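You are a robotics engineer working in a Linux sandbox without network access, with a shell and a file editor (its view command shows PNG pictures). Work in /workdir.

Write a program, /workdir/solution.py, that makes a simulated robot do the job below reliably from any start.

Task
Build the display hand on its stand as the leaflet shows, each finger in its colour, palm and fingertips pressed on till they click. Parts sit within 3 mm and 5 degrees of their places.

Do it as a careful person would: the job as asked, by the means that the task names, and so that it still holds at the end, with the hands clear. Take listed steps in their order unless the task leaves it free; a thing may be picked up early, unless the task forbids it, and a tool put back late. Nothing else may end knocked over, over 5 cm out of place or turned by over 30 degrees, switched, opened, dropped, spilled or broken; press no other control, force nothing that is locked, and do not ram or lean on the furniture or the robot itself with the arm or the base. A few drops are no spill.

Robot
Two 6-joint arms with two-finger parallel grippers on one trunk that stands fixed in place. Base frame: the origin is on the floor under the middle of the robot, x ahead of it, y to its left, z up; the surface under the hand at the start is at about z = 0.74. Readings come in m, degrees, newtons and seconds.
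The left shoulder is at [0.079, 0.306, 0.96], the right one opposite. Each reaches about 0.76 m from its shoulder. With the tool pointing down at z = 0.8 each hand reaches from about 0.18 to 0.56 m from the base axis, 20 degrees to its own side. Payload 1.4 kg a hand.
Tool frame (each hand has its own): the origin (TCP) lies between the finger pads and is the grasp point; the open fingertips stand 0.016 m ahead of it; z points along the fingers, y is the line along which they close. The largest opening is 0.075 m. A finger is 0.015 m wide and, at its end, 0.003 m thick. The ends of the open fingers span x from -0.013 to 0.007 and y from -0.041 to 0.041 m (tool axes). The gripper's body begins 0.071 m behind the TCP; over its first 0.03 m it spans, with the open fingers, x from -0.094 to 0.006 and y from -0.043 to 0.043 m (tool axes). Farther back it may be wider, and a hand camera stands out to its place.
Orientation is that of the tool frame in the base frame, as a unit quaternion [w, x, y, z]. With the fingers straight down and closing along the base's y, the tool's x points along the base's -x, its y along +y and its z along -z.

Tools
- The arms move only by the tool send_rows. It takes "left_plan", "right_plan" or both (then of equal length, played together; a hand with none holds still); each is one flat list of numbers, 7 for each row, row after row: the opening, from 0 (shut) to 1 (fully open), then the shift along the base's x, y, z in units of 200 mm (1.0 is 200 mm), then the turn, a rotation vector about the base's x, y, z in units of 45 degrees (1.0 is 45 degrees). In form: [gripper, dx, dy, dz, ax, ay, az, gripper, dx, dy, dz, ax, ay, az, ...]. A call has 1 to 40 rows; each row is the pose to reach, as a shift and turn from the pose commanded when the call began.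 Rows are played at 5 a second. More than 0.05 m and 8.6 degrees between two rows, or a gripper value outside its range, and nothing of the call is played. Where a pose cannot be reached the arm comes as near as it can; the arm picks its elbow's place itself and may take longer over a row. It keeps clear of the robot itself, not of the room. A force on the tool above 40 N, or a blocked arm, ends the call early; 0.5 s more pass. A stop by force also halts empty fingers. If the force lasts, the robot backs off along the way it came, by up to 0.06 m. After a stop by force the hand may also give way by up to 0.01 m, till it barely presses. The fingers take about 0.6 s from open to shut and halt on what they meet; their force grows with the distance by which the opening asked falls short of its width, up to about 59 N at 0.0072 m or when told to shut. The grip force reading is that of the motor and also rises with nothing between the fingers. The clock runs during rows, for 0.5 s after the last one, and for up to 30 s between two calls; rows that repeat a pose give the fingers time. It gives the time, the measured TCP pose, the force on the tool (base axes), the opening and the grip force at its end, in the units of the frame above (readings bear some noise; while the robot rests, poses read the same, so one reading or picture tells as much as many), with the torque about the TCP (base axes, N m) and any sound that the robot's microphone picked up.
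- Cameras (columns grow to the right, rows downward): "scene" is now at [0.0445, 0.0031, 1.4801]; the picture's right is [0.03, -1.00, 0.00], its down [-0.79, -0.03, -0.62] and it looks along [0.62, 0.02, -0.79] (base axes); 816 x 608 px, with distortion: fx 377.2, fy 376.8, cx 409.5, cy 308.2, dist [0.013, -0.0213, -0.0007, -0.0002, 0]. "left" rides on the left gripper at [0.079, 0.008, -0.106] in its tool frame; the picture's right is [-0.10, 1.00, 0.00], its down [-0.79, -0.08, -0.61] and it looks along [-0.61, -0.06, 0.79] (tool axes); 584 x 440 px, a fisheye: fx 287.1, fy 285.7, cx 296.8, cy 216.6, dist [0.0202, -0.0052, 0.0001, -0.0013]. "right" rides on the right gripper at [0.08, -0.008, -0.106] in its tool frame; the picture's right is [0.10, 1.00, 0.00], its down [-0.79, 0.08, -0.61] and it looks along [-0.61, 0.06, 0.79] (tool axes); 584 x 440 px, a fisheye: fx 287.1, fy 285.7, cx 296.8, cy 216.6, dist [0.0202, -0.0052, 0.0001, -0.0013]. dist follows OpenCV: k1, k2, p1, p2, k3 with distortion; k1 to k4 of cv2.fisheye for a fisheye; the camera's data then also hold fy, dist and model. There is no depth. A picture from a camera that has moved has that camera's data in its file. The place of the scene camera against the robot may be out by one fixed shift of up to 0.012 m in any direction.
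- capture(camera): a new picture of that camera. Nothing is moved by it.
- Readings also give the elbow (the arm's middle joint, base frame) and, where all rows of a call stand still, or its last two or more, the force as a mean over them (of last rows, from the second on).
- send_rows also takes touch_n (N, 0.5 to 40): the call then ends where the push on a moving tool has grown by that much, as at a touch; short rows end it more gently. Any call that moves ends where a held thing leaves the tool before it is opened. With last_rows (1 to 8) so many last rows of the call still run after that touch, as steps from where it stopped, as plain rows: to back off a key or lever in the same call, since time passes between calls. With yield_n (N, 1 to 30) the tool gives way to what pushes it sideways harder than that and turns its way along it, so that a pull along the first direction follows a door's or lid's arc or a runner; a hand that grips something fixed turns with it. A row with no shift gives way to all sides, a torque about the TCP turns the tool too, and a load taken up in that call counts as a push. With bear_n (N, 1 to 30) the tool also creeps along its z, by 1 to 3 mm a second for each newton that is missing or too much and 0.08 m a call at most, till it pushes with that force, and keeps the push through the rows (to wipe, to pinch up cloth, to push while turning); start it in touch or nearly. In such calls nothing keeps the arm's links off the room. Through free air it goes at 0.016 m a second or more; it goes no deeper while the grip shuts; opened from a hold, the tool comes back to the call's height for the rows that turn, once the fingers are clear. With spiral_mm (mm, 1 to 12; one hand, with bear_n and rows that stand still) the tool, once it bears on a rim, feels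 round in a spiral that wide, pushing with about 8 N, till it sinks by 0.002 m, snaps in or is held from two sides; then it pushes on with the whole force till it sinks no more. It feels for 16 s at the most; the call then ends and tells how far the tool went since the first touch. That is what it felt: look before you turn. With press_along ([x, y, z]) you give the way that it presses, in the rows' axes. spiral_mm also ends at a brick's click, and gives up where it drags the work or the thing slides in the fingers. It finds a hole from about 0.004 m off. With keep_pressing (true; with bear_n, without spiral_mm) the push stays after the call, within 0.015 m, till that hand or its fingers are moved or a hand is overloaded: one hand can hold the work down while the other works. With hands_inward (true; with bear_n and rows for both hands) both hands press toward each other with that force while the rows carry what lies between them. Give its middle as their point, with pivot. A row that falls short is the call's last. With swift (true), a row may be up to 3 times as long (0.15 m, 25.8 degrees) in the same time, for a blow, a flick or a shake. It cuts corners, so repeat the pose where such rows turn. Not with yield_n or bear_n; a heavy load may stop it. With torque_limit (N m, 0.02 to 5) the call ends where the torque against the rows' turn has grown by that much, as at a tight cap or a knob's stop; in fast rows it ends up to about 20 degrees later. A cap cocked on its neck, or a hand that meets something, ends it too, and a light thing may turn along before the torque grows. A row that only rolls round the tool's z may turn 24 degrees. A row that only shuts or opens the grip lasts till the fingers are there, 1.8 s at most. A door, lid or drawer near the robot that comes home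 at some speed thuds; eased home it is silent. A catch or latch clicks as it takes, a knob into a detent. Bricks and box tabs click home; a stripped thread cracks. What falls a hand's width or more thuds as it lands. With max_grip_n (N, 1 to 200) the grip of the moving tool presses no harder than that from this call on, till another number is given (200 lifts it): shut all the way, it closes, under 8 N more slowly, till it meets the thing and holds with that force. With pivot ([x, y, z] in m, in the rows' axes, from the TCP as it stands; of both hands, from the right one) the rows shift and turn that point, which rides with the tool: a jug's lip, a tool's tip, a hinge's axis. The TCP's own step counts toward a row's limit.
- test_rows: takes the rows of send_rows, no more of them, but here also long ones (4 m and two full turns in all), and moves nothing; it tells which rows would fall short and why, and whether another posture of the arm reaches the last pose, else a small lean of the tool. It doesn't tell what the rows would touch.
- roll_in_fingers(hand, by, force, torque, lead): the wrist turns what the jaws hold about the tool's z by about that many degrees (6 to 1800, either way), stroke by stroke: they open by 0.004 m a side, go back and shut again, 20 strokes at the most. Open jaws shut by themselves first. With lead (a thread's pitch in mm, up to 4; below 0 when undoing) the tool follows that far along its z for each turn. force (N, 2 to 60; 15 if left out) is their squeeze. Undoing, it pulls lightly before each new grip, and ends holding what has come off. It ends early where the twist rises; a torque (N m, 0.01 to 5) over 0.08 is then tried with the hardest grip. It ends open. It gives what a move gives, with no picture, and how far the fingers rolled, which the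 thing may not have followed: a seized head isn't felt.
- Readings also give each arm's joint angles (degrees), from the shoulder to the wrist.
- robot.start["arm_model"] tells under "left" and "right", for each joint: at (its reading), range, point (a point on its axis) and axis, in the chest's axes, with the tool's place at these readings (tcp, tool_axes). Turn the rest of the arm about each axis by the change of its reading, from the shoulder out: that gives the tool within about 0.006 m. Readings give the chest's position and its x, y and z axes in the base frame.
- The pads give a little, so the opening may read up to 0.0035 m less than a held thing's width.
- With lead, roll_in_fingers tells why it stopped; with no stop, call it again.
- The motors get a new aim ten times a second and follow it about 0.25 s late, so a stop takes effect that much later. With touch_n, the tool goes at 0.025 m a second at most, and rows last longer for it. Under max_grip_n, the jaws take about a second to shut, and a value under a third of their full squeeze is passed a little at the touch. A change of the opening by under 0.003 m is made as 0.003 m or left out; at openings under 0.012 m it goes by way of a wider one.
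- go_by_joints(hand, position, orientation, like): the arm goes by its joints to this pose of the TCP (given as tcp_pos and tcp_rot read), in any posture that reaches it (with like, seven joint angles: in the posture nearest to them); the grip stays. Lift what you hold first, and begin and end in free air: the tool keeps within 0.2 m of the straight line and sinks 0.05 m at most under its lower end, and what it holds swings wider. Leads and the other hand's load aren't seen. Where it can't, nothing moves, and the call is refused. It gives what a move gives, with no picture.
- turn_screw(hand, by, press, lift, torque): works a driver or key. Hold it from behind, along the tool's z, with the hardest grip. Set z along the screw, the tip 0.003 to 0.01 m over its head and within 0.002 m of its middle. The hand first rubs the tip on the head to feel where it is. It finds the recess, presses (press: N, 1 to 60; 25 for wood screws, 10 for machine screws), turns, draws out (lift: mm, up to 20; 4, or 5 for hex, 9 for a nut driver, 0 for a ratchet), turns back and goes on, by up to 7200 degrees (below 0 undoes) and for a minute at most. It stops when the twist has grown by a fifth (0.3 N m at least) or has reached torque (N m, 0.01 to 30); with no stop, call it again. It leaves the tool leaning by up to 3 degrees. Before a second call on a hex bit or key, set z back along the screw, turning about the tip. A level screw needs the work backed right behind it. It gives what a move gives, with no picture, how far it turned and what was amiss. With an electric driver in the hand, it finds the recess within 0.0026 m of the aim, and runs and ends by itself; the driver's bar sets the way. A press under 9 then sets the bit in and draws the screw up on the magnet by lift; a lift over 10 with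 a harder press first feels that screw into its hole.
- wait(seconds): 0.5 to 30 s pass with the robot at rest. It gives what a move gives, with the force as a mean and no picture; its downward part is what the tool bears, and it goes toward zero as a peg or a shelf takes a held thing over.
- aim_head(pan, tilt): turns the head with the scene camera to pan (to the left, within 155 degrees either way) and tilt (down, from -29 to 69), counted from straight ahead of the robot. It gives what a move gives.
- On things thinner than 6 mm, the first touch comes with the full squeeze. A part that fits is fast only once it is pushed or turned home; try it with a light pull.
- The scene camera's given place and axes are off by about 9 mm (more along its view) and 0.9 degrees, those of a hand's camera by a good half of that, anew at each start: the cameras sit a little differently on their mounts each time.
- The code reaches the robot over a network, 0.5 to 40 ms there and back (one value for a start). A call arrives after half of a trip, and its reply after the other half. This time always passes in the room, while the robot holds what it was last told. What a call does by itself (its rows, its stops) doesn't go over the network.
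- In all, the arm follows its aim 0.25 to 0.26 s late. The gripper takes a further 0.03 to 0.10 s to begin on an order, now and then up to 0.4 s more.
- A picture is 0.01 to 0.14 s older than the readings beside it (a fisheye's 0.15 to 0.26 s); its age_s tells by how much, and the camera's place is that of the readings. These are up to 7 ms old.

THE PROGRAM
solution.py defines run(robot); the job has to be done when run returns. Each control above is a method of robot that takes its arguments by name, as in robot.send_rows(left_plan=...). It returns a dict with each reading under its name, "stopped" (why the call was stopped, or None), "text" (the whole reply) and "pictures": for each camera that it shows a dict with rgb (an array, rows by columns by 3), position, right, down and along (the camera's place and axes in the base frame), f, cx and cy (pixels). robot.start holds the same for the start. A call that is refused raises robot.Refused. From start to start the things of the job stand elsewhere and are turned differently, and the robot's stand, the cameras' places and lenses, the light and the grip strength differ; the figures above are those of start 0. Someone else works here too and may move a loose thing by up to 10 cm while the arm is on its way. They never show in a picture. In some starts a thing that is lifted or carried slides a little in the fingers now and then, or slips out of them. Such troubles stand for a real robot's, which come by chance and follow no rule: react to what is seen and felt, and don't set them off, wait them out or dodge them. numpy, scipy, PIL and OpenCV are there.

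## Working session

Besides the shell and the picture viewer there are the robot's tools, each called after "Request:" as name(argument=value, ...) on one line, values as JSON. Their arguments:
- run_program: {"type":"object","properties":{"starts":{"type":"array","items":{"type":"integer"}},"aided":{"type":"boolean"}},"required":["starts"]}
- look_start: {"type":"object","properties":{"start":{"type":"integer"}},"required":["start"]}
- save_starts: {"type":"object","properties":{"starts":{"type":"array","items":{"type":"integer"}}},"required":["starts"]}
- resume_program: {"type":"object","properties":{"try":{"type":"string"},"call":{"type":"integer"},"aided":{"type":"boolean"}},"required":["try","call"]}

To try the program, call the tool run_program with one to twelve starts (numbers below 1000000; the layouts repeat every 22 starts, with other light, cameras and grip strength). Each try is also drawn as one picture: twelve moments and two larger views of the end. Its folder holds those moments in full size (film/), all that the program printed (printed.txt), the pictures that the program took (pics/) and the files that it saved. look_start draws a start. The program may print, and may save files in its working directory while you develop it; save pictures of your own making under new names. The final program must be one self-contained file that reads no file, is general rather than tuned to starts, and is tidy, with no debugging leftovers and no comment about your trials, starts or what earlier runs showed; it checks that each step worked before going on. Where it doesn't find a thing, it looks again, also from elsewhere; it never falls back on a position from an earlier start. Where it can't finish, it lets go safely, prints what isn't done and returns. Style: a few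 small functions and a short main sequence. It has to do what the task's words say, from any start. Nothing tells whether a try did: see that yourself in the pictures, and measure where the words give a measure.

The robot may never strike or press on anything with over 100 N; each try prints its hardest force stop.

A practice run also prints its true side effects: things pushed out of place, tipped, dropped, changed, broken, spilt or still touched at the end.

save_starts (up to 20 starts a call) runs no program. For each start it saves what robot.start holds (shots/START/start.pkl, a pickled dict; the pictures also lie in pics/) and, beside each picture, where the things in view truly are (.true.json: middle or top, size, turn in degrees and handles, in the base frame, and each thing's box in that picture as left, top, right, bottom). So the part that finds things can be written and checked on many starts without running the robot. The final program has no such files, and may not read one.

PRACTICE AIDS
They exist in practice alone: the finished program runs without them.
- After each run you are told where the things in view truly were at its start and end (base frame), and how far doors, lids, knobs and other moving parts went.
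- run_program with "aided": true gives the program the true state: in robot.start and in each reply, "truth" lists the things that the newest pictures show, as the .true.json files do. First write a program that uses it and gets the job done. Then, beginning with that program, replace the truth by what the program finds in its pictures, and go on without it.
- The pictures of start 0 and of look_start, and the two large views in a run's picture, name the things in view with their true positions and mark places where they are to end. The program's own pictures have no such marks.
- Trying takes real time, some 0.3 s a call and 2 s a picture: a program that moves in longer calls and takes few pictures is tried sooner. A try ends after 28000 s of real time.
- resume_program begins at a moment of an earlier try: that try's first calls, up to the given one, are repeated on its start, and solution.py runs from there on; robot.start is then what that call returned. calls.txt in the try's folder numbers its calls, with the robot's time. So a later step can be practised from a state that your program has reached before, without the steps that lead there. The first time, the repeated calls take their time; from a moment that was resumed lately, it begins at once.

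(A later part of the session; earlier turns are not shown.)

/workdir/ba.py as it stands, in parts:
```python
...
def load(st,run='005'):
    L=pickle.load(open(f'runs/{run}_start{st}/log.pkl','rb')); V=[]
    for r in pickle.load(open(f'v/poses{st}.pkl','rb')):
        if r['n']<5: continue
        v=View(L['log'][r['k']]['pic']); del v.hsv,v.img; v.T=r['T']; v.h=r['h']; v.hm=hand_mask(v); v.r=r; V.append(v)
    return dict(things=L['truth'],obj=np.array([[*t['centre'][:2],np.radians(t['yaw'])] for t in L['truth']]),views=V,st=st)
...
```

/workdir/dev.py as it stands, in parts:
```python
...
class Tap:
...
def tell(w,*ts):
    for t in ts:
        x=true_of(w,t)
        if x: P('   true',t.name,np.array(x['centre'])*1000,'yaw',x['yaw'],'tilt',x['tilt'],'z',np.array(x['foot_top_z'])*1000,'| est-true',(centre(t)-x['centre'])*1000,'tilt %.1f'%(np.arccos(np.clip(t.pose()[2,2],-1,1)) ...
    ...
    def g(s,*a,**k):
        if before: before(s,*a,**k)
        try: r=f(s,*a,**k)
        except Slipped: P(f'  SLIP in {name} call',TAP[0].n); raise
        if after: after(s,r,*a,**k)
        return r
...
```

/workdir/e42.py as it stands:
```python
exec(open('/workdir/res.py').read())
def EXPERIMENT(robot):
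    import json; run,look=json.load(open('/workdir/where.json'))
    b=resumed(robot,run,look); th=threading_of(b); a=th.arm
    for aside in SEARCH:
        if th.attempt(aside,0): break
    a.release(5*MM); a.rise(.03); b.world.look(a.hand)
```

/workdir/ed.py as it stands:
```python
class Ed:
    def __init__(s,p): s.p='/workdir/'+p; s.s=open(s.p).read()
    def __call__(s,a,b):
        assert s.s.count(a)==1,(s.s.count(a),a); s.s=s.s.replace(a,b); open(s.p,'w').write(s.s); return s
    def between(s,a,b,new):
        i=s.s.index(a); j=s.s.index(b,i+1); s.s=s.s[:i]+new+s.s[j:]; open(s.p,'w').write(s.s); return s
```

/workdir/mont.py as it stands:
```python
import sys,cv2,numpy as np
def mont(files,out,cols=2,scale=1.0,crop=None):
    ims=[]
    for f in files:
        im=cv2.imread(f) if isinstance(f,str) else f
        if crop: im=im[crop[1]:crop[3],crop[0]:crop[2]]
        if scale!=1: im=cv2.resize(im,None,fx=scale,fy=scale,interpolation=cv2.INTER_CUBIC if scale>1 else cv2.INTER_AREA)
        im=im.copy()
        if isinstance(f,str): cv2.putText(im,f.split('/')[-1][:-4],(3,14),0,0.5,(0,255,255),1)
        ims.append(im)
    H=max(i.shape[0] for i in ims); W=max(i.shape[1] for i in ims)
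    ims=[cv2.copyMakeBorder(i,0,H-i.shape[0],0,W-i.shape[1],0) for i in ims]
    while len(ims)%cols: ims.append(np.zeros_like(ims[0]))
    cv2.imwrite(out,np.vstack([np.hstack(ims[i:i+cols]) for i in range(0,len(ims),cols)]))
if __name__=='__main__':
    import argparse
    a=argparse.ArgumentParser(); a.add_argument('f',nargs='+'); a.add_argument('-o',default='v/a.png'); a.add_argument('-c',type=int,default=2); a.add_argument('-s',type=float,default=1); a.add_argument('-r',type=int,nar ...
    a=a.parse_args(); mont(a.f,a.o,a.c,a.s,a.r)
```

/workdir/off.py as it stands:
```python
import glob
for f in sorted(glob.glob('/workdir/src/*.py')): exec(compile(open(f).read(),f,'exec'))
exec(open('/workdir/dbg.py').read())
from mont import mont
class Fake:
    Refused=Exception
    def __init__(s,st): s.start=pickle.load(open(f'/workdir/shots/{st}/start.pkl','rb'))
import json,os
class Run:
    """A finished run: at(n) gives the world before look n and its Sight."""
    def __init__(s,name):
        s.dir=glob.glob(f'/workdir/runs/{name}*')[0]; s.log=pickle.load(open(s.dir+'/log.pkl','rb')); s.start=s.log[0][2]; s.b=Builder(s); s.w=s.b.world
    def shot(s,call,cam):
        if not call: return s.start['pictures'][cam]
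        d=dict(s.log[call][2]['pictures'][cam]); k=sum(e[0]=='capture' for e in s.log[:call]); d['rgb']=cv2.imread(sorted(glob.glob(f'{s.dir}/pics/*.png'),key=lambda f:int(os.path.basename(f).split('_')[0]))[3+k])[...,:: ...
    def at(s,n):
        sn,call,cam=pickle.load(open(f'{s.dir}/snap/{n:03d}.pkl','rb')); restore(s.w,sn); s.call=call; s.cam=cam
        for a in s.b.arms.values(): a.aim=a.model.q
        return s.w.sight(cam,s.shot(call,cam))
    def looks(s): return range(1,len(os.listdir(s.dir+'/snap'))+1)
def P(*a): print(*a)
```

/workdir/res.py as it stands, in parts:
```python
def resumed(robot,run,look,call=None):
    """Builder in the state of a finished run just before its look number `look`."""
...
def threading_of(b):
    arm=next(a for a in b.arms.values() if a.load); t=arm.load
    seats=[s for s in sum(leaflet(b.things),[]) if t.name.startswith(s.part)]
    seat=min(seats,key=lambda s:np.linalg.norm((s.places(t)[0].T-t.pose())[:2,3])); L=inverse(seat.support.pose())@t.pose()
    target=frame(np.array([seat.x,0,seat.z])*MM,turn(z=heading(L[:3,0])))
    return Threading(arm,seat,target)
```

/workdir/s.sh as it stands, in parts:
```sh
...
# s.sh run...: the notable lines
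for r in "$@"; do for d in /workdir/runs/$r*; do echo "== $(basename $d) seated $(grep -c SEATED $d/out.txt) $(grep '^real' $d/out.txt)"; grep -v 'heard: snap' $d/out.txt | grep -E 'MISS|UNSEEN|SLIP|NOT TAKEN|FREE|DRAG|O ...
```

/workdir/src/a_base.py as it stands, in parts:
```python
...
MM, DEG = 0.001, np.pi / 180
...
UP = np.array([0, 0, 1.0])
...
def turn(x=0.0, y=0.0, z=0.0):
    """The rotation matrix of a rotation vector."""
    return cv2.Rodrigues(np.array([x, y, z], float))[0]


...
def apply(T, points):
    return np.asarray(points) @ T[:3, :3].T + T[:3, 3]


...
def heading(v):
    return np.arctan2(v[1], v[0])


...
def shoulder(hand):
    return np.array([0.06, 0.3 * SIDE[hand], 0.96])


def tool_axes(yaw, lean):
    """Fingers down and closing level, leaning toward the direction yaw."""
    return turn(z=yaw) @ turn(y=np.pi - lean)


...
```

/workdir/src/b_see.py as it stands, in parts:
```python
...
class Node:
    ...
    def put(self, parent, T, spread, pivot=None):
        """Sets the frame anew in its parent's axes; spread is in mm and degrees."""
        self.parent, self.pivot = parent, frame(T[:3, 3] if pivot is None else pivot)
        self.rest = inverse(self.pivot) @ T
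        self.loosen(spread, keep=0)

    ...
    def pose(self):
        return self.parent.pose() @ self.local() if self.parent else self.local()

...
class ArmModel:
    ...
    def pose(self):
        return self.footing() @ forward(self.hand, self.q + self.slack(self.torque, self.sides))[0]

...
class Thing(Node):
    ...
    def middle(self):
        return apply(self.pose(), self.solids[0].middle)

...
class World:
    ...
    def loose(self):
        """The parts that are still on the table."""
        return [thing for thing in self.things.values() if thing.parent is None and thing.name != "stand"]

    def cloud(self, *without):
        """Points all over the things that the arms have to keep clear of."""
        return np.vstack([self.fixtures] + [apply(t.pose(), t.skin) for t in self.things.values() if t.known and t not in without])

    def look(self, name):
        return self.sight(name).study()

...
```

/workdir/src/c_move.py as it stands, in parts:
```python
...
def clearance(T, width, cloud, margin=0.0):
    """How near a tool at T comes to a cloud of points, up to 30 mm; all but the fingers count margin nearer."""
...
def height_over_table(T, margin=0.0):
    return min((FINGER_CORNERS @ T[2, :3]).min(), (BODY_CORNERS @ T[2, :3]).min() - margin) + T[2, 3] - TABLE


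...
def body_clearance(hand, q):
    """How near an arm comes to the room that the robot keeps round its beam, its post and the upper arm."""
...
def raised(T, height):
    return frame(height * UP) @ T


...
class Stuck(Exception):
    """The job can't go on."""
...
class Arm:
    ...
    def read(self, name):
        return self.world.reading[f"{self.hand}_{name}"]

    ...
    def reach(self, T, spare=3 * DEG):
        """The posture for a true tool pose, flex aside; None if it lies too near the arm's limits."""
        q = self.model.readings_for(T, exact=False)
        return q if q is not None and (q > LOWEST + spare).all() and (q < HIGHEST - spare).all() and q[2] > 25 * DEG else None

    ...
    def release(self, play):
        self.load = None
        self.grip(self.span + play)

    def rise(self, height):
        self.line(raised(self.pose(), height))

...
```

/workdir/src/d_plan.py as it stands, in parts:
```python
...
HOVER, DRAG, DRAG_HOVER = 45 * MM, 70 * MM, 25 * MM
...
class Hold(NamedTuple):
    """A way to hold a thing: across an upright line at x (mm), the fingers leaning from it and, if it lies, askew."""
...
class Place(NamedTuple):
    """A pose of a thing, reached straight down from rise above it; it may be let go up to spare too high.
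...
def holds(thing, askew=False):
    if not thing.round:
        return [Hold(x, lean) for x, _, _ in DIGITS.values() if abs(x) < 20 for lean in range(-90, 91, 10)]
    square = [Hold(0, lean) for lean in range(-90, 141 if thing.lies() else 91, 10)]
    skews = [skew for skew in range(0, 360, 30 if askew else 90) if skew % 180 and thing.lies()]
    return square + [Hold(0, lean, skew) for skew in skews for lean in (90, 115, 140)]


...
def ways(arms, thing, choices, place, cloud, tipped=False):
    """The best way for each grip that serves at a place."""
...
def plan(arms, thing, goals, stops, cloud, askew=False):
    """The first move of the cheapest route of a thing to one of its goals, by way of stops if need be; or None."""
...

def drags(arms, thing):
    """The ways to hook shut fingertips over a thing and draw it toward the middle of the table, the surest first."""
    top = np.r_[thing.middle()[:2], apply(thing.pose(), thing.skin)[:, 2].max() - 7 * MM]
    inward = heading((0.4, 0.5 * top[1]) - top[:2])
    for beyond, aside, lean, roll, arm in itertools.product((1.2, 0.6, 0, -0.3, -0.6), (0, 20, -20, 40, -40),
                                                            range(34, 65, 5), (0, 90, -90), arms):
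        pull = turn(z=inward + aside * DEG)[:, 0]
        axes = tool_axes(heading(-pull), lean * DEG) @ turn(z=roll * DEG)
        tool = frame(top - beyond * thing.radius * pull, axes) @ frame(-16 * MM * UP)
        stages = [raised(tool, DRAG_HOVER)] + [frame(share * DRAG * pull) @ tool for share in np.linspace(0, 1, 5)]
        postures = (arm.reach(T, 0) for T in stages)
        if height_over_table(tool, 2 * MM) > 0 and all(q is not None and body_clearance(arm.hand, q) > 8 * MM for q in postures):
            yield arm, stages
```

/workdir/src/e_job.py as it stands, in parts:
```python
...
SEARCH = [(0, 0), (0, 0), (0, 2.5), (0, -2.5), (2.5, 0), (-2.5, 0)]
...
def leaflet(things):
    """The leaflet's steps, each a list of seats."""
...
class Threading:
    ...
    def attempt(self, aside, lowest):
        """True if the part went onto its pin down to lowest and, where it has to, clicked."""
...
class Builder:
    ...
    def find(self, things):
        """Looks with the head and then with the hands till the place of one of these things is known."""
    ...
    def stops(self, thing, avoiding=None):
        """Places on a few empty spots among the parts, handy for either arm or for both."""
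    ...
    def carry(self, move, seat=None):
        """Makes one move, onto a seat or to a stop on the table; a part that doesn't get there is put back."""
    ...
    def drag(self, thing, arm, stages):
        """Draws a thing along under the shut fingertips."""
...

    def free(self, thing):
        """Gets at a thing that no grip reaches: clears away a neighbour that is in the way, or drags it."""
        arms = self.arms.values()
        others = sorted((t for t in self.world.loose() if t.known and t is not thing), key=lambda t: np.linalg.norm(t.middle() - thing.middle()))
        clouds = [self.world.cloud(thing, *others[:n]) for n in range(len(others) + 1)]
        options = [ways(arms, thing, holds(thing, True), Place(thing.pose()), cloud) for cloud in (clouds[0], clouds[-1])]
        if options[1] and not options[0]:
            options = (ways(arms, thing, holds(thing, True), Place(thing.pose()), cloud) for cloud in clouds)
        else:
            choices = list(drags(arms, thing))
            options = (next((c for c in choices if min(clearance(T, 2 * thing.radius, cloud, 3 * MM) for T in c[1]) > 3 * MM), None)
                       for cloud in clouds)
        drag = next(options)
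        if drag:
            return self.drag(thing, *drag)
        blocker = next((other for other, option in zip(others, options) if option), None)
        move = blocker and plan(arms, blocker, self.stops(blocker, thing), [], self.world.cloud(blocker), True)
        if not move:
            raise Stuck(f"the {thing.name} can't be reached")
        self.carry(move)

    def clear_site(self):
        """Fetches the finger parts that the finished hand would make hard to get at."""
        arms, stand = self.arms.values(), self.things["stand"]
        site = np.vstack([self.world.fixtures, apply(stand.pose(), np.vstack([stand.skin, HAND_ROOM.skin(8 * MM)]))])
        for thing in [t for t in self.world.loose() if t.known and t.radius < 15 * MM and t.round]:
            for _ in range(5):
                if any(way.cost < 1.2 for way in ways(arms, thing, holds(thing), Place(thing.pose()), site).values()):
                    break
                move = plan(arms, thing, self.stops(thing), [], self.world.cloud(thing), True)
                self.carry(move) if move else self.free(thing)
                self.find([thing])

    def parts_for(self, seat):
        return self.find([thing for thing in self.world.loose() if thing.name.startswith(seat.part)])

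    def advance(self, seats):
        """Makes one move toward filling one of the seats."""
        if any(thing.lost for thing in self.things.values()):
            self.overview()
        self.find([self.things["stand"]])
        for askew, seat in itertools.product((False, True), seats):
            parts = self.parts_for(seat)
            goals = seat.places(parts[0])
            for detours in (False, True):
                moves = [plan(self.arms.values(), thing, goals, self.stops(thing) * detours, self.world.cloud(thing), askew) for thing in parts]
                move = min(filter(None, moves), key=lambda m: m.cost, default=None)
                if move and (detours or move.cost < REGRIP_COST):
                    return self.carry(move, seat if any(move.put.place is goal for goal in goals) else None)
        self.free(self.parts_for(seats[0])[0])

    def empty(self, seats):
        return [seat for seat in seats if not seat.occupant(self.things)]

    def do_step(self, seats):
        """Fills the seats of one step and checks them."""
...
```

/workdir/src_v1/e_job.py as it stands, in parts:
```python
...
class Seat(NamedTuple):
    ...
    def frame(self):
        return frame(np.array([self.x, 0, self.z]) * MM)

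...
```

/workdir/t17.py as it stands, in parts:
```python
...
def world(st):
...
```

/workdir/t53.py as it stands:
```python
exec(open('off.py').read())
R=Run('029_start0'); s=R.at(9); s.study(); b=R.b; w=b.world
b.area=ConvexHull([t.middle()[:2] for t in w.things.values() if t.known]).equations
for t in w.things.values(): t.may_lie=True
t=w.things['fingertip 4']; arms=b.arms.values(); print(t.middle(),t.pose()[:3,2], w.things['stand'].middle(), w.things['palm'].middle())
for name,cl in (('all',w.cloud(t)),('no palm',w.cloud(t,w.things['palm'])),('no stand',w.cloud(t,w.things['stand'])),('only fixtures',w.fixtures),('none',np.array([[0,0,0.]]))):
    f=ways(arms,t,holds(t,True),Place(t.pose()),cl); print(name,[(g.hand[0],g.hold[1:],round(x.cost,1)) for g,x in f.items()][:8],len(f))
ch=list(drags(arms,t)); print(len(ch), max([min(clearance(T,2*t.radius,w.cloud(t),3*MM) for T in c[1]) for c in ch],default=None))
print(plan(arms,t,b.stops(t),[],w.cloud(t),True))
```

```bash
cd /workdir; python3 - <<'E'
from ed import Ed
p='src/d_plan.py'; s=open(p).read(); s=s[:s.index('def drags(')]+'''def grips_at(arms, thing, T, cloud):
    return ways(arms, thing, holds(thing, askew=True), Place(T), cloud)


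def drags(arms, thing, cloud):
    """The ways to draw a thing along with shut fingertips: first to where it can be gripped, then toward the table's middle."""
    top = np.r_[thing.middle()[:2], apply(thing.pose(), thing.skin)[:, 2].max() - 7 * MM]
    inward = heading((0.4, 0.5 * top[1]) - top[:2])
    pulls = [turn(z=inward + aside * DEG)[:, 0] for aside in (0, 20, -20, 40, -40, 65, -65, 90, -90)]
    useful = [pull for pull in pulls if grips_at(arms, thing, frame(0.7 * DRAG * pull) @ thing.pose(), cloud)]
    for some, beyond, hooking in itertools.product((useful, pulls[:5]), (1.2, 0.6, 0, -0.3, -0.6), (True, False)):
        for pull, lean, roll, arm in itertools.product(some, range(34, 65, 5), (0, 90, -90), arms):
            axes = tool_axes(heading(-pull if hooking else top - shoulder(arm.hand)), lean * DEG) @ turn(z=roll * DEG)
            tool = frame(top - beyond * thing.radius * pull, axes) @ frame(-16 * MM * UP)
            stages = [raised(tool, DRAG_HOVER)] + [frame(share * DRAG * pull) @ tool for share in np.linspace(0, 1, 5)]
            postures = (arm.reach(T, 0) for T in stages)
            if height_over_table(tool, 2 * MM) > 0 and all(q is not None and body_clearance(arm.hand, q) > 8 * MM for q in postures):
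                yield arm, stages


def first_drag(arms, thing, cloud):
    clear = (drag for drag in drags(arms, thing, cloud) if all(clearance(T, 2 * thing.radius, cloud, 3 * MM) > 3 * MM for T in drag[1]))
    return next(clear, None)
'''
open(p,'w').write(s)
e=Ed('src/e_job.py')
e.between('    def free(self, thing):','    def clear_site','''    def blocker(self, thing, possible):
        """The nearest loose part that keeps something from being possible for a thing, if any does."""
        others = sorted((t for t in self.world.loose() if t.known and t is not thing), key=lambda t: np.linalg.norm(t.middle() - thing.middle()))
        if possible(self.world.cloud(thing, *others)) and not possible(self.world.cloud(thing)):
            return next(other for n, other in enumerate(others) if possible(self.world.cloud(thing, *others[:n + 1])))

    def free(self, thing):
        """Gets at a thing that no grip reaches: clears away a neighbour that is in the way, or drags it. False if it can't."""
        arms = self.arms.values()
        blocker = self.blocker(thing, partial(grips_at, arms, thing, thing.pose()))
        if not blocker and (drag := first_drag(arms, thing, self.world.cloud(thing))):
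            self.drag(thing, *drag)
            return True
        blocker = blocker or self.blocker(thing, partial(first_drag, arms, thing))
        move = blocker and plan(arms, blocker, self.stops(blocker, thing), [], self.world.cloud(blocker), True)
        if move:
            self.carry(move)
        return bool(move)

''')
e('''                self.carry(move) if move else self.free(thing)
                self.find([thing])
''','''                if move:
                    self.carry(move)
                elif not self.free(thing):
                    break
                self.find([thing])
''')
e('''        self.free(self.parts_for(seats[0])[0])
''','''        if not any(self.free(thing) for seat in seats for thing in self.parts_for(seat)):
            raise Stuck(f"the {seats[0].part} can't be reached")
''')
E
cat >> t53.py <<'E'
t0=time.time(); d=first_drag(arms,t,w.cloud(t)); print(time.time()-t0, d and (d[0].hand,d[1][1][:3,2],d[1][1][:3,1],(d[1][-1]-d[1][1])[:3,3],apply(d[1][1],16*MM*UP)-t.middle()))
H=[Hold(0,l,s) for s in range(10,360,10) if s%180 for l in range(90,151,10)]
f=ways(arms,t,H,Place(t.pose()),w.cloud(t)); print([(g.hand[0],g.hold[1:],round(float(x.cost),1)) for g,x in f.items()])
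E
OMP_NUM_THREADS=1 python3 t53.py 2>&1 | tail -12 | cut -c1-400
```

```text
[ 0.59 -0.03  0.75] [1.   0.04 0.  ] [ 0.48 -0.05  0.75] [ 0.64 -0.17  0.77]
all [] 0
no palm [] 0
no stand [('r', (120, 0), np.float64(0.9)), ('l', (130, 0), np.float64(1.0)), ('r', (130, 0), np.float64(0.9))] 3
only fixtures [('r', (120, 0), np.float64(0.9)), ('l', (130, 0), np.float64(1.0)), ('r', (130, 0), np.float64(0.9))] 3
none [('r', (120, 0), np.float64(0.9)), ('l', (130, 0), np.float64(1.0)), ('r', (130, 0), np.float64(0.9))] 3
Traceback (most recent call last):
  File "/workdir/t53.py", line 8, in <module>
    ch=list(drags(arms,t)); print(len(ch), max([min(clearance(T,2*t.radius,w.cloud(t),3*MM) for T in c[1]) for c in ch],default=None))
            ~~~~~^^^^^^^^
TypeError: drags() missing 1 required positional argument: 'cloud'
```

```bash
cd /workdir; sed -i '/^ch=list/d; /^for name,cl/,+1d' t53.py; OMP_NUM_THREADS=1 python3 t53.py 2>&1 | tail -12 | cut -c1-600
```

```text
[ 0.59 -0.03  0.75] [1.   0.04 0.  ] [ 0.48 -0.05  0.75] [ 0.64 -0.17  0.77]
None
0.8757812976837158 ('right', array([ 0.28,  0.48, -0.83]), array([-0.87,  0.5 ,  0.  ]), array([-0.04, -0.06,  0.  ]), array([0.01, 0.01, 0.  ]))
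[('l', (130, 50), 1.2), ('l', (130, 60), 1.2), ('l', (130, 70), 1.4), ('r', (130, 300), 1.2), ('r', (120, 310), 1.2), ('r', (130, 310), 1.2), ('r', (120, 320), 1.3)]
```

```bash
cd /workdir; python3 - <<'E'
from ed import Ed
e=Ed('src/d_plan.py')
e('for lean in (90, 115, 140)]','for lean in range(90, 141, 10 if askew else 25)]')
E
cat > e43.py <<'E'
exec(open('/workdir/res.py').read())
def EXPERIMENT(robot):
    import json; run,look,nsteps=json.load(open('/workdir/where.json'))
    b=resumed(robot,run,look)
    if any(a.load for a in b.arms.values()):
        th=threading_of(b); a=th.arm; t=a.load
        ok=any(th.attempt(aside,0) for aside in SEARCH)
        a.release(5*MM); t.put(th.seat.support,th.target,[.4,.4,2,.5,.5,0]); a.rise(.03); b.world.look(a.hand); tell(b.world,t)
    for seats in [s for s in leaflet(b.things) if b.empty(s)][:nsteps]: b.do_step(seats)
E
echo '["029_start20",144,0]' > where.json; ./mk.sh e43.py; grep -E 'look (28|33|24) |MOVE palm' runs/029_start{16,19,5}/out.txt | cut -c1-90 | head -20
```

```text
runs/029_start16/out.txt:  look 24 call 71 r 7 min 0.77 d 1.8 0.13 held 0.86 d[-0.16 -0.05
runs/029_start16/out.txt:  look 28 call 83 r 10 min 0.70 d 4.2 0.73
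runs/029_start16/out.txt:MOVE palm r50 seat 0 cost 0.3 0.2 h 0 from [ 0.71 -0.1 ] call 83
runs/029_start16/out.txt:MOVE palm r90 seat 0 cost 0.6 0.6 h 0 from [ 0.71 -0.09] call 94
runs/029_start16/out.txt:  look 33 call 98 r 0 min 0.00 d 0.0 0.00
runs/029_start16/out.txt:MOVE palm l90 seat 0 cost 1.1 0.8 h 0 from [ 0.7  -0.09] call 231
runs/029_start19/out.txt:  look 24 call 76 l 11 min 0.74 d 0.9 0.15
runs/029_start19/out.txt:  look 28 call 88 r 9 min 0.69 d 2.2 0.33 held 0.87 d[-0.62  0.01
runs/029_start19/out.txt:  look 33 call 105 l 12 min 0.65 d 0.8 0.13
runs/029_start19/out.txt:MOVE palm r50 seat 0 cost 0.3 0.3 h 0 from [ 0.66 -0.07] call 105
runs/029_start19/out.txt:MOVE palm l70 seat 0 cost 0.4 0.4 h 0 from [ 0.66 -0.07] call 117
runs/029_start19/out.txt:MOVE palm r90 seat 0 cost 0.7 0.8 h 0 from [ 0.66 -0.07] call 245
runs/029_start5/out.txt:  look 24 call 75 r 12 min 0.62 d 1.5 0.25
runs/029_start5/out.txt:MOVE palm r70 seat 0 cost 0.7 0.7 h 0 from [ 0.69 -0.04] call 75
runs/029_start5/out.txt:  look 28 call 87 r 1 min 0.66 d 0.4 0.10 held 0.00 d[0. 0. 0.] [0
runs/029_start5/out.txt:  look 33 call 99 s 14 min 0.84 d 0.0 0.00 held 0.84 d[  1.47   0.
runs/029_start5/out.txt:MOVE palm l50 seat 0 cost 0.2 0.4 h 0 from [0.62 0.  ] call 209
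runs/029_start5/out.txt:MOVE palm l70 seat 0 cost 0.4 0.7 h 0 from [ 0.62 -0.01] call 227
```

Request:
resume_program(try="029_start20", call=510, aided=true)

```text
start 20: the program ran to its end; ended at 973 s after 29 calls; force stops 0; side effects: none; picture: runs/030_start20/film.png
truly, at the start (base frame, m): hand stand middle [0.475, -0.125, 0.777], turned -9.0 degrees; cuff middle [0.604, 0.264, 0.752], turned 100.0 degrees; wrist ring middle [0.297, -0.162, 0.747], turned -23.0 degrees; long finger segment middle [0.438, 0.214, 0.757], turned -38.0 degrees; long finger segment middle [0.336, -0.324, 0.755], turned 100.0 degrees; short finger segment middle [0.493, 0.342, 0.749], turned -159.0 degrees; long finger segment middle [0.505, -0.016, 0.758], turned -92.0 degrees; short finger segment middle [0.34, -0.087, 0.751], turned 11.0 degrees; long finger segment middle [0.51, 0.238, 0.756], turned -37.0 degrees; short finger segment middle [0.382, -0.487, 0.749], turned 88.0 degrees; long finger segment middle [0.425, -0.266, 0.752], turned -110.0 degrees; short finger segment middle [0.553, 0.098, 0.747], turned -82.0 degrees; palm middle [0.556, -0.284, 0.809], turned -120.0 degrees; fingertip middle [0.626, 0.054, 0.749], turned -3.0 degrees; fingertip middle [0.384, 0.08, 0.749], turned -178.0 degrees; fingertip middle [0.444, 0.014, 0.749], turned 65.0 degrees
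truly, at the end (base frame, m): hand stand middle [0.475, -0.125, 0.777], turned -9.0 degrees; cuff middle [0.474, -0.125, 0.766], turned 75.0 degrees; wrist ring middle [0.474, -0.125, 0.785], turned -78.0 degrees; long finger segment middle [0.511, -0.131, 0.878], turned 110.0 degrees; short finger segment middle [0.51, -0.13, 0.903], turned 102.0 degrees; long finger segment middle [0.486, -0.127, 0.881], turned -93.0 degrees; short finger segment middle [0.486, -0.127, 0.91], turned -64.0 degrees; long finger segment middle [0.462, -0.123, 0.879], turned -60.0 degrees; short finger segment middle [0.462, -0.123, 0.904], turned 140.0 degrees; long finger segment middle [0.439, -0.119, 0.875], turned -120.0 degrees; short finger segment middle [0.439, -0.119, 0.895], turned -92.0 degrees; palm middle [0.487, -0.127, 0.862], turned 171.0 degrees; fingertip middle [0.626, 0.054, 0.749], turned -3.0 degrees; fingertip middle [0.463, -0.123, 0.925], turned 177.0 degrees; fingertip middle [0.439, -0.119, 0.914], turned 122.0 degrees
```

```bash
cd /workdir; cat > tips.sh <<'E'
#!/bin/bash
# tips.sh run [from]: compact log of the tips
awk -v F="${2:-MOVE fingertip.*seat}" '$0~F{on=1} on' $(ls -d /workdir/runs/$1*|head -1)/out.txt | sed 's/  */ /g; s/\[ /[/g; s/ \]/]/g' | grep -v 'heard' | grep -v '^ true' | awk '/^ look/{ printf " %s%s",$5,(index($0,"held")? substr($0,index($0,"held")+6,3):""); next} /dip|wiggle/{printf " %s",$0; next} /click/{printf " %s/%s",$2,$4; next} {print $0}' | cut -c1-${W:-220}
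E
./tips.sh 030 look; echo '["029_start7",110,0]' > where.json
```

```text
 l.73 s.00 l.80 s.00 l.81 s.00  dip [0.78 -0.92 -3.8]  wiggle [0.35 -1.2 -5.19] True/9:4.0,17:-0.6 in (0, 0) [0.08 -1.31 -0.64] [-2.1, 3.2, 3.9]
 lEND ['fingertip 2']
real 54 in calls 50 calls 539 looks 7
```

Request:
resume_program(try="029_start7", call=387, aided=true)

```text
start 7: the program ran to its end; ended at 654 s after 17 calls; force stops 0; side effects: none; picture: runs/031_start7/film.png
truly, at the start (base frame, m): hand stand middle [0.464, 0.005, 0.777], turned 106.0 degrees; cuff middle [0.326, 0.224, 0.752], turned -119.0 degrees; wrist ring middle [0.337, -0.211, 0.747], turned -117.0 degrees; long finger segment middle [0.511, 0.224, 0.757], turned 177.0 degrees; long finger segment middle [0.5, -0.272, 0.755], turned -32.0 degrees; short finger segment middle [0.254, -0.138, 0.749], turned -162.0 degrees; long finger segment middle [0.223, 0.086, 0.758], turned -35.0 degrees; short finger segment middle [0.352, 0.036, 0.751], turned 167.0 degrees; long finger segment middle [0.403, 0.373, 0.756], turned 22.0 degrees; short finger segment middle [0.325, -0.404, 0.749], turned -18.0 degrees; long finger segment middle [0.353, -0.031, 0.752], turned 164.0 degrees; short finger segment middle [0.248, 0.003, 0.747], turned -97.0 degrees; palm middle [0.592, -0.161, 0.809], turned -93.0 degrees; fingertip middle [0.273, 0.293, 0.749], turned -75.0 degrees; fingertip middle [0.198, -0.099, 0.749], turned 150.0 degrees; fingertip middle [0.466, 0.192, 0.749], turned -159.0 degrees
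truly, at the end (base frame, m): hand stand middle [0.464, 0.006, 0.777], turned 106.0 degrees; cuff middle [0.464, 0.006, 0.766], turned -41.0 degrees; wrist ring middle [0.464, 0.006, 0.785], turned 155.0 degrees; long finger segment middle [0.447, 0.065, 0.846], turned 148.0 degrees; long finger segment middle [0.454, 0.04, 0.878], turned 3.0 degrees; short finger segment middle [0.455, 0.04, 0.903], turned -124.0 degrees; long finger segment middle [0.461, 0.017, 0.881], turned 45.0 degrees; short finger segment middle [0.461, 0.017, 0.91], turned 161.0 degrees; long finger segment middle [0.468, -0.005, 0.879], turned -66.0 degrees; short finger segment middle [0.468, -0.006, 0.904], turned 120.0 degrees; long finger segment middle [0.475, -0.029, 0.875], turned -170.0 degrees; short finger segment middle [0.475, -0.029, 0.895], turned -112.0 degrees; palm middle [0.461, 0.018, 0.862], turned -74.0 degrees; fingertip middle [0.447, 0.064, 0.873], turned 128.0 degrees; fingertip middle [0.41, -0.332, 0.748], turned -81.0 degrees; fingertip middle [0.466, 0.192, 0.749], turned -159.0 degrees
```

```bash
cd /workdir; ./tips.sh 031 look; echo '["029_start16",28,1]' > where.json
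```

```text
 l.74 s.00 l.83 s.00 l.74 s.00  dip [2.7 0.2 -0.61]  wiggle [1.58 -0.19 -2.23] True/9:6.7,17:0.9 in (0, 0) [1.85 -0.9 0.94] [1.4, -0.7, -2.7]
 lEND ['fingertip 2', 'fingertip 3', 'fingertip 4', 'fingertip 5']
real 30 in calls 24 calls 404 looks 7
```

Request:
resume_program(try="029_start16", call=83, aided=true)

```text
start 16: the program ran to its end; ended at 197 s after 35 calls; force stops 1, the hardest at 40 N; side effects: none; picture: runs/032_start16/film.png
truly, at the start (base frame, m): hand stand middle [0.516, 0.136, 0.777], turned -67.0 degrees; cuff middle [0.388, 0.266, 0.752], turned 63.0 degrees; wrist ring middle [0.505, -0.211, 0.747], turned 89.0 degrees; long finger segment middle [0.305, 0.204, 0.757], turned 117.0 degrees; long finger segment middle [0.409, 0.079, 0.755], turned -137.0 degrees; short finger segment middle [0.551, 0.342, 0.749], turned -95.0 degrees; long finger segment middle [0.379, 0.171, 0.758], turned 169.0 degrees; short finger segment middle [0.337, -0.035, 0.751], turned -7.0 degrees; long finger segment middle [0.362, 0.015, 0.756], turned 131.0 degrees; short finger segment middle [0.579, -0.307, 0.749], turned 156.0 degrees; long finger segment middle [0.288, -0.124, 0.752], turned 89.0 degrees; short finger segment middle [0.44, 0.353, 0.747], turned 176.0 degrees; palm middle [0.703, -0.082, 0.809], turned -64.0 degrees; fingertip middle [0.537, 0.271, 0.749], turned -9.0 degrees; fingertip middle [0.389, -0.258, 0.749], turned -174.0 degrees; fingertip middle [0.391, 0.379, 0.749], turned -50.0 degrees
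truly, at the end (base frame, m): hand stand middle [0.516, 0.136, 0.777], turned -67.0 degrees; cuff middle [0.517, 0.137, 0.766], turned 88.0 degrees; wrist ring middle [0.517, 0.136, 0.785], turned 99.0 degrees; long finger segment middle [0.305, 0.204, 0.757], turned 117.0 degrees; long finger segment middle [0.409, 0.079, 0.755], turned -137.0 degrees; short finger segment middle [0.551, 0.342, 0.749], turned -95.0 degrees; long finger segment middle [0.379, 0.171, 0.758], turned 169.0 degrees; short finger segment middle [0.337, -0.035, 0.751], turned -7.0 degrees; long finger segment middle [0.362, 0.015, 0.756], turned 131.0 degrees; short finger segment middle [0.579, -0.307, 0.749], turned 156.0 degrees; long finger segment middle [0.288, -0.124, 0.752], turned 89.0 degrees; short finger segment middle [0.44, 0.353, 0.747], turned 176.0 degrees; palm middle [0.511, 0.148, 0.862], turned -67.0 degrees; fingertip middle [0.537, 0.271, 0.749], turned -9.0 degrees; fingertip middle [0.389, -0.258, 0.749], turned -174.0 degrees; fingertip middle [0.391, 0.379, 0.749], turned -50.0 degrees
```

```bash
cd /workdir; ./tips.sh 032 MOVE; grep -n '!' runs/029_start16/out.txt | head -3 | cut -c1-150; grep -B6 -A3 'passed its limit' runs/029_start16/out.txt | cut -c1-140; echo '["029_start5",24,1]' > where.json
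```

```text
MOVE palm r50 seat 0 cost 0.3 0.2 h 0 from [0.71 -0.1] call 83
 r r took width 0.005
 r.50 r.59 s.80 r.58 s.77  dip [-0.2 -0.04 -1.24]  wiggle [0.88 -7.71 -19.27] True/9:0.7,17:0.9,R,17:0.3,22:0.4,28:-3.5 in (0, 0) [-1.76 -1.98 -3.47] [-9.2, -11.2, 6.4]
 r SEATED palm [0.12 -0.12 0.82] call 116
 r seen [] z [52.79] fit [0.5]
END ['long orange segment', 'long red segment', 'short red segment', 'long yellow segment', 'short yellow segment', 'long green segment', 'short green segment', 'long purple segment', 'short purple segment', 'fingertip 1
real 43 in calls 33 calls 118 looks 9
18:  ! 31 stopped in row 2 (left hand): the force on the tool passed its limit at 40 N (the readings are from after the stop); the commanded pose is n
71:  ! 126 stopped in row 15 (right hand): the arm was blocked; the commanded pose is now the measured one []
  NOT TAKEN width 0
  NOW cuff [0.37 0.31 0.75] [0. 0. 1.] 
   true cuff [365. 328. 752.] yaw 63.0 tilt 0 z [740. 764.] | est-true [  1.33 -18.31   0.  ] tilt 0.0
MOVE cuff l0 seat 0 cost 0.1 0.2 h 0 from [0.37 0.31] call 23
  look 11 call 25 l 7 min 0.68 d 1.1 0.15
  look 12 call 27 l 7 min 0.71 d 1.1 0.11
  ! 31 stopped in row 2 (left hand): the force on the tool passed its limit at 40 N (the readings are from after the stop); the commanded po
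  look 13 call 34 l 8 min 0.70 d 0.5 0.08
  NOT TAKEN width 0
  NOW cuff [0.36 0.33 0.75] [0. 0. 1.] 
```

Request:
resume_program(try="029_start5", call=75, aided=true)

```text
start 5: the program ran to its end; ended at 267 s after 55 calls; force stops 0; side effects: none; picture: runs/033_start5/film.png
truly, at the start (base frame, m): hand stand middle [0.513, 0.081, 0.777], turned 153.0 degrees; cuff middle [0.415, 0.21, 0.752], turned -85.0 degrees; wrist ring middle [0.369, -0.227, 0.747], turned -161.0 degrees; long finger segment middle [0.595, 0.247, 0.757], turned -173.0 degrees; long finger segment middle [0.506, -0.03, 0.755], turned 52.0 degrees; short finger segment middle [0.393, 0.512, 0.749], turned 71.0 degrees; long finger segment middle [0.564, -0.195, 0.758], turned -167.0 degrees; short finger segment middle [0.534, 0.266, 0.751], turned -126.0 degrees; long finger segment middle [0.351, 0.286, 0.756], turned -97.0 degrees; short finger segment middle [0.318, 0.042, 0.749], turned -131.0 degrees; long finger segment middle [0.303, 0.145, 0.752], turned -138.0 degrees; short finger segment middle [0.371, 0.367, 0.747], turned -177.0 degrees; palm middle [0.693, -0.026, 0.809], turned -125.0 degrees; fingertip middle [0.328, 0.202, 0.749], turned 55.0 degrees; fingertip middle [0.424, -0.138, 0.749], turned -22.0 degrees; fingertip middle [0.385, 0.06, 0.749], turned 61.0 degrees
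truly, at the end (base frame, m): hand stand middle [0.513, 0.081, 0.777], turned 153.0 degrees; cuff middle [0.512, 0.081, 0.766], turned -10.0 degrees; wrist ring middle [0.512, 0.081, 0.785], turned -114.0 degrees; long finger segment middle [0.595, 0.247, 0.757], turned -173.0 degrees; long finger segment middle [0.506, -0.03, 0.755], turned 52.0 degrees; short finger segment middle [0.393, 0.512, 0.749], turned 71.0 degrees; long finger segment middle [0.564, -0.195, 0.758], turned -167.0 degrees; short finger segment middle [0.534, 0.266, 0.751], turned -126.0 degrees; long finger segment middle [0.351, 0.286, 0.756], turned -97.0 degrees; short finger segment middle [0.318, 0.042, 0.749], turned -131.0 degrees; long finger segment middle [0.303, 0.145, 0.752], turned -138.0 degrees; short finger segment middle [0.371, 0.367, 0.747], turned -177.0 degrees; palm middle [0.502, 0.087, 0.862], turned -27.0 degrees; fingertip middle [0.328, 0.202, 0.749], turned 55.0 degrees; fingertip middle [0.424, -0.138, 0.749], turned -22.0 degrees; fingertip middle [0.385, 0.06, 0.749], turned 61.0 degrees
```

```bash
cd /workdir; ./tips.sh 033 MOVE | cut -c1-200 | head; sed -n 9,28p runs/029_start16/out.txt | cut -c1-130; python3 mont.py runs/029_start16/see/01[0-5].jpg -c 3 -s 0.6 -o v/a.png
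```

```text
MOVE palm l60 stop[0.35 -0.06]up cost 0.4 2.9 h 0 from [0.69 -0.04] call 75
 l s l took width 0.005
 l.67 l NOW palm [0.35 -0.06 0.77] [0. 0. 1.] 
 OVERVIEW ['long yellow segment']
 sMOVE palm l20 seat 0 cost 0.1 0.0 h 0 from [0.35 -0.06] call 93
 l l took width 0.0047
 l.72 l.75 s.77 l.74 s.76  dip [-0.24 0.09 -2.22]  wiggle [-3.25 -0.37 -13.83] True/9:1.3,17:1.7,R,17:1.7,22:1.7,28:0.4 in (0, 0) [-3.48 -0.78 0.4] [3.6, -2.0, 3.3]
 l SEATED palm [-0.05 0.06 -0.06] call 127
 r seen [] z [52.68] fit [0.7]
END ['long orange segment', 'long red segment', 'short red segment', 'long yellow segment', 'short yellow segment', 'long green segment', 'short green segment', 'long purple segment', 'short purple se
  look 9 call 20 r 5 min 0.95 d 0.3 0.06
MOVE cuff l0 seat 0 cost 0.1 0.2 h 0 from [0.38 0.27] call 20
  look 10 call 23 l 8 min 0.88 d 1.4 0.21
  NOT TAKEN width 0
  NOW cuff [0.37 0.31 0.75] [0. 0. 1.] 
   true cuff [365. 328. 752.] yaw 63.0 tilt 0 z [740. 764.] | est-true [  1.33 -18.31   0.  ] tilt 0.0
MOVE cuff l0 seat 0 cost 0.1 0.2 h 0 from [0.37 0.31] call 23
  look 11 call 25 l 7 min 0.68 d 1.1 0.15
  look 12 call 27 l 7 min 0.71 d 1.1 0.11
  ! 31 stopped in row 2 (left hand): the force on the tool passed its limit at 40 N (the readings are from after the stop); the co
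  look 13 call 34 l 8 min 0.70 d 0.5 0.08
  NOT TAKEN width 0
  NOW cuff [0.36 0.33 0.75] [0. 0. 1.] 
   true cuff [365. 329. 752.] yaw 65.0 tilt 0 z [740. 764.] | est-true [-4.65 -0.56  0.01] tilt 0.0
MOVE cuff l40 seat 0 cost 0.8 0.2 h 7 from [0.36 0.33] call 34
  look 14 call 36 l 10 min 0.69 d 2.7 0.24
  look 15 call 38 l 8 min 0.59 d 1.0 0.27
  took width 0.0521
  look 16 call 45 l 6 min 0.75 d 0.9 0.13 held 0.75 d[-0.17 -0.11 -0.51] [ 0.23  0.07 -0.34]
  look 17 call 47 l 7 min 0.60 d 1.2 0.23 held 0.77 d[ 0.05  0.01 -0.06] [-0.07  0.01 -0.06]
```

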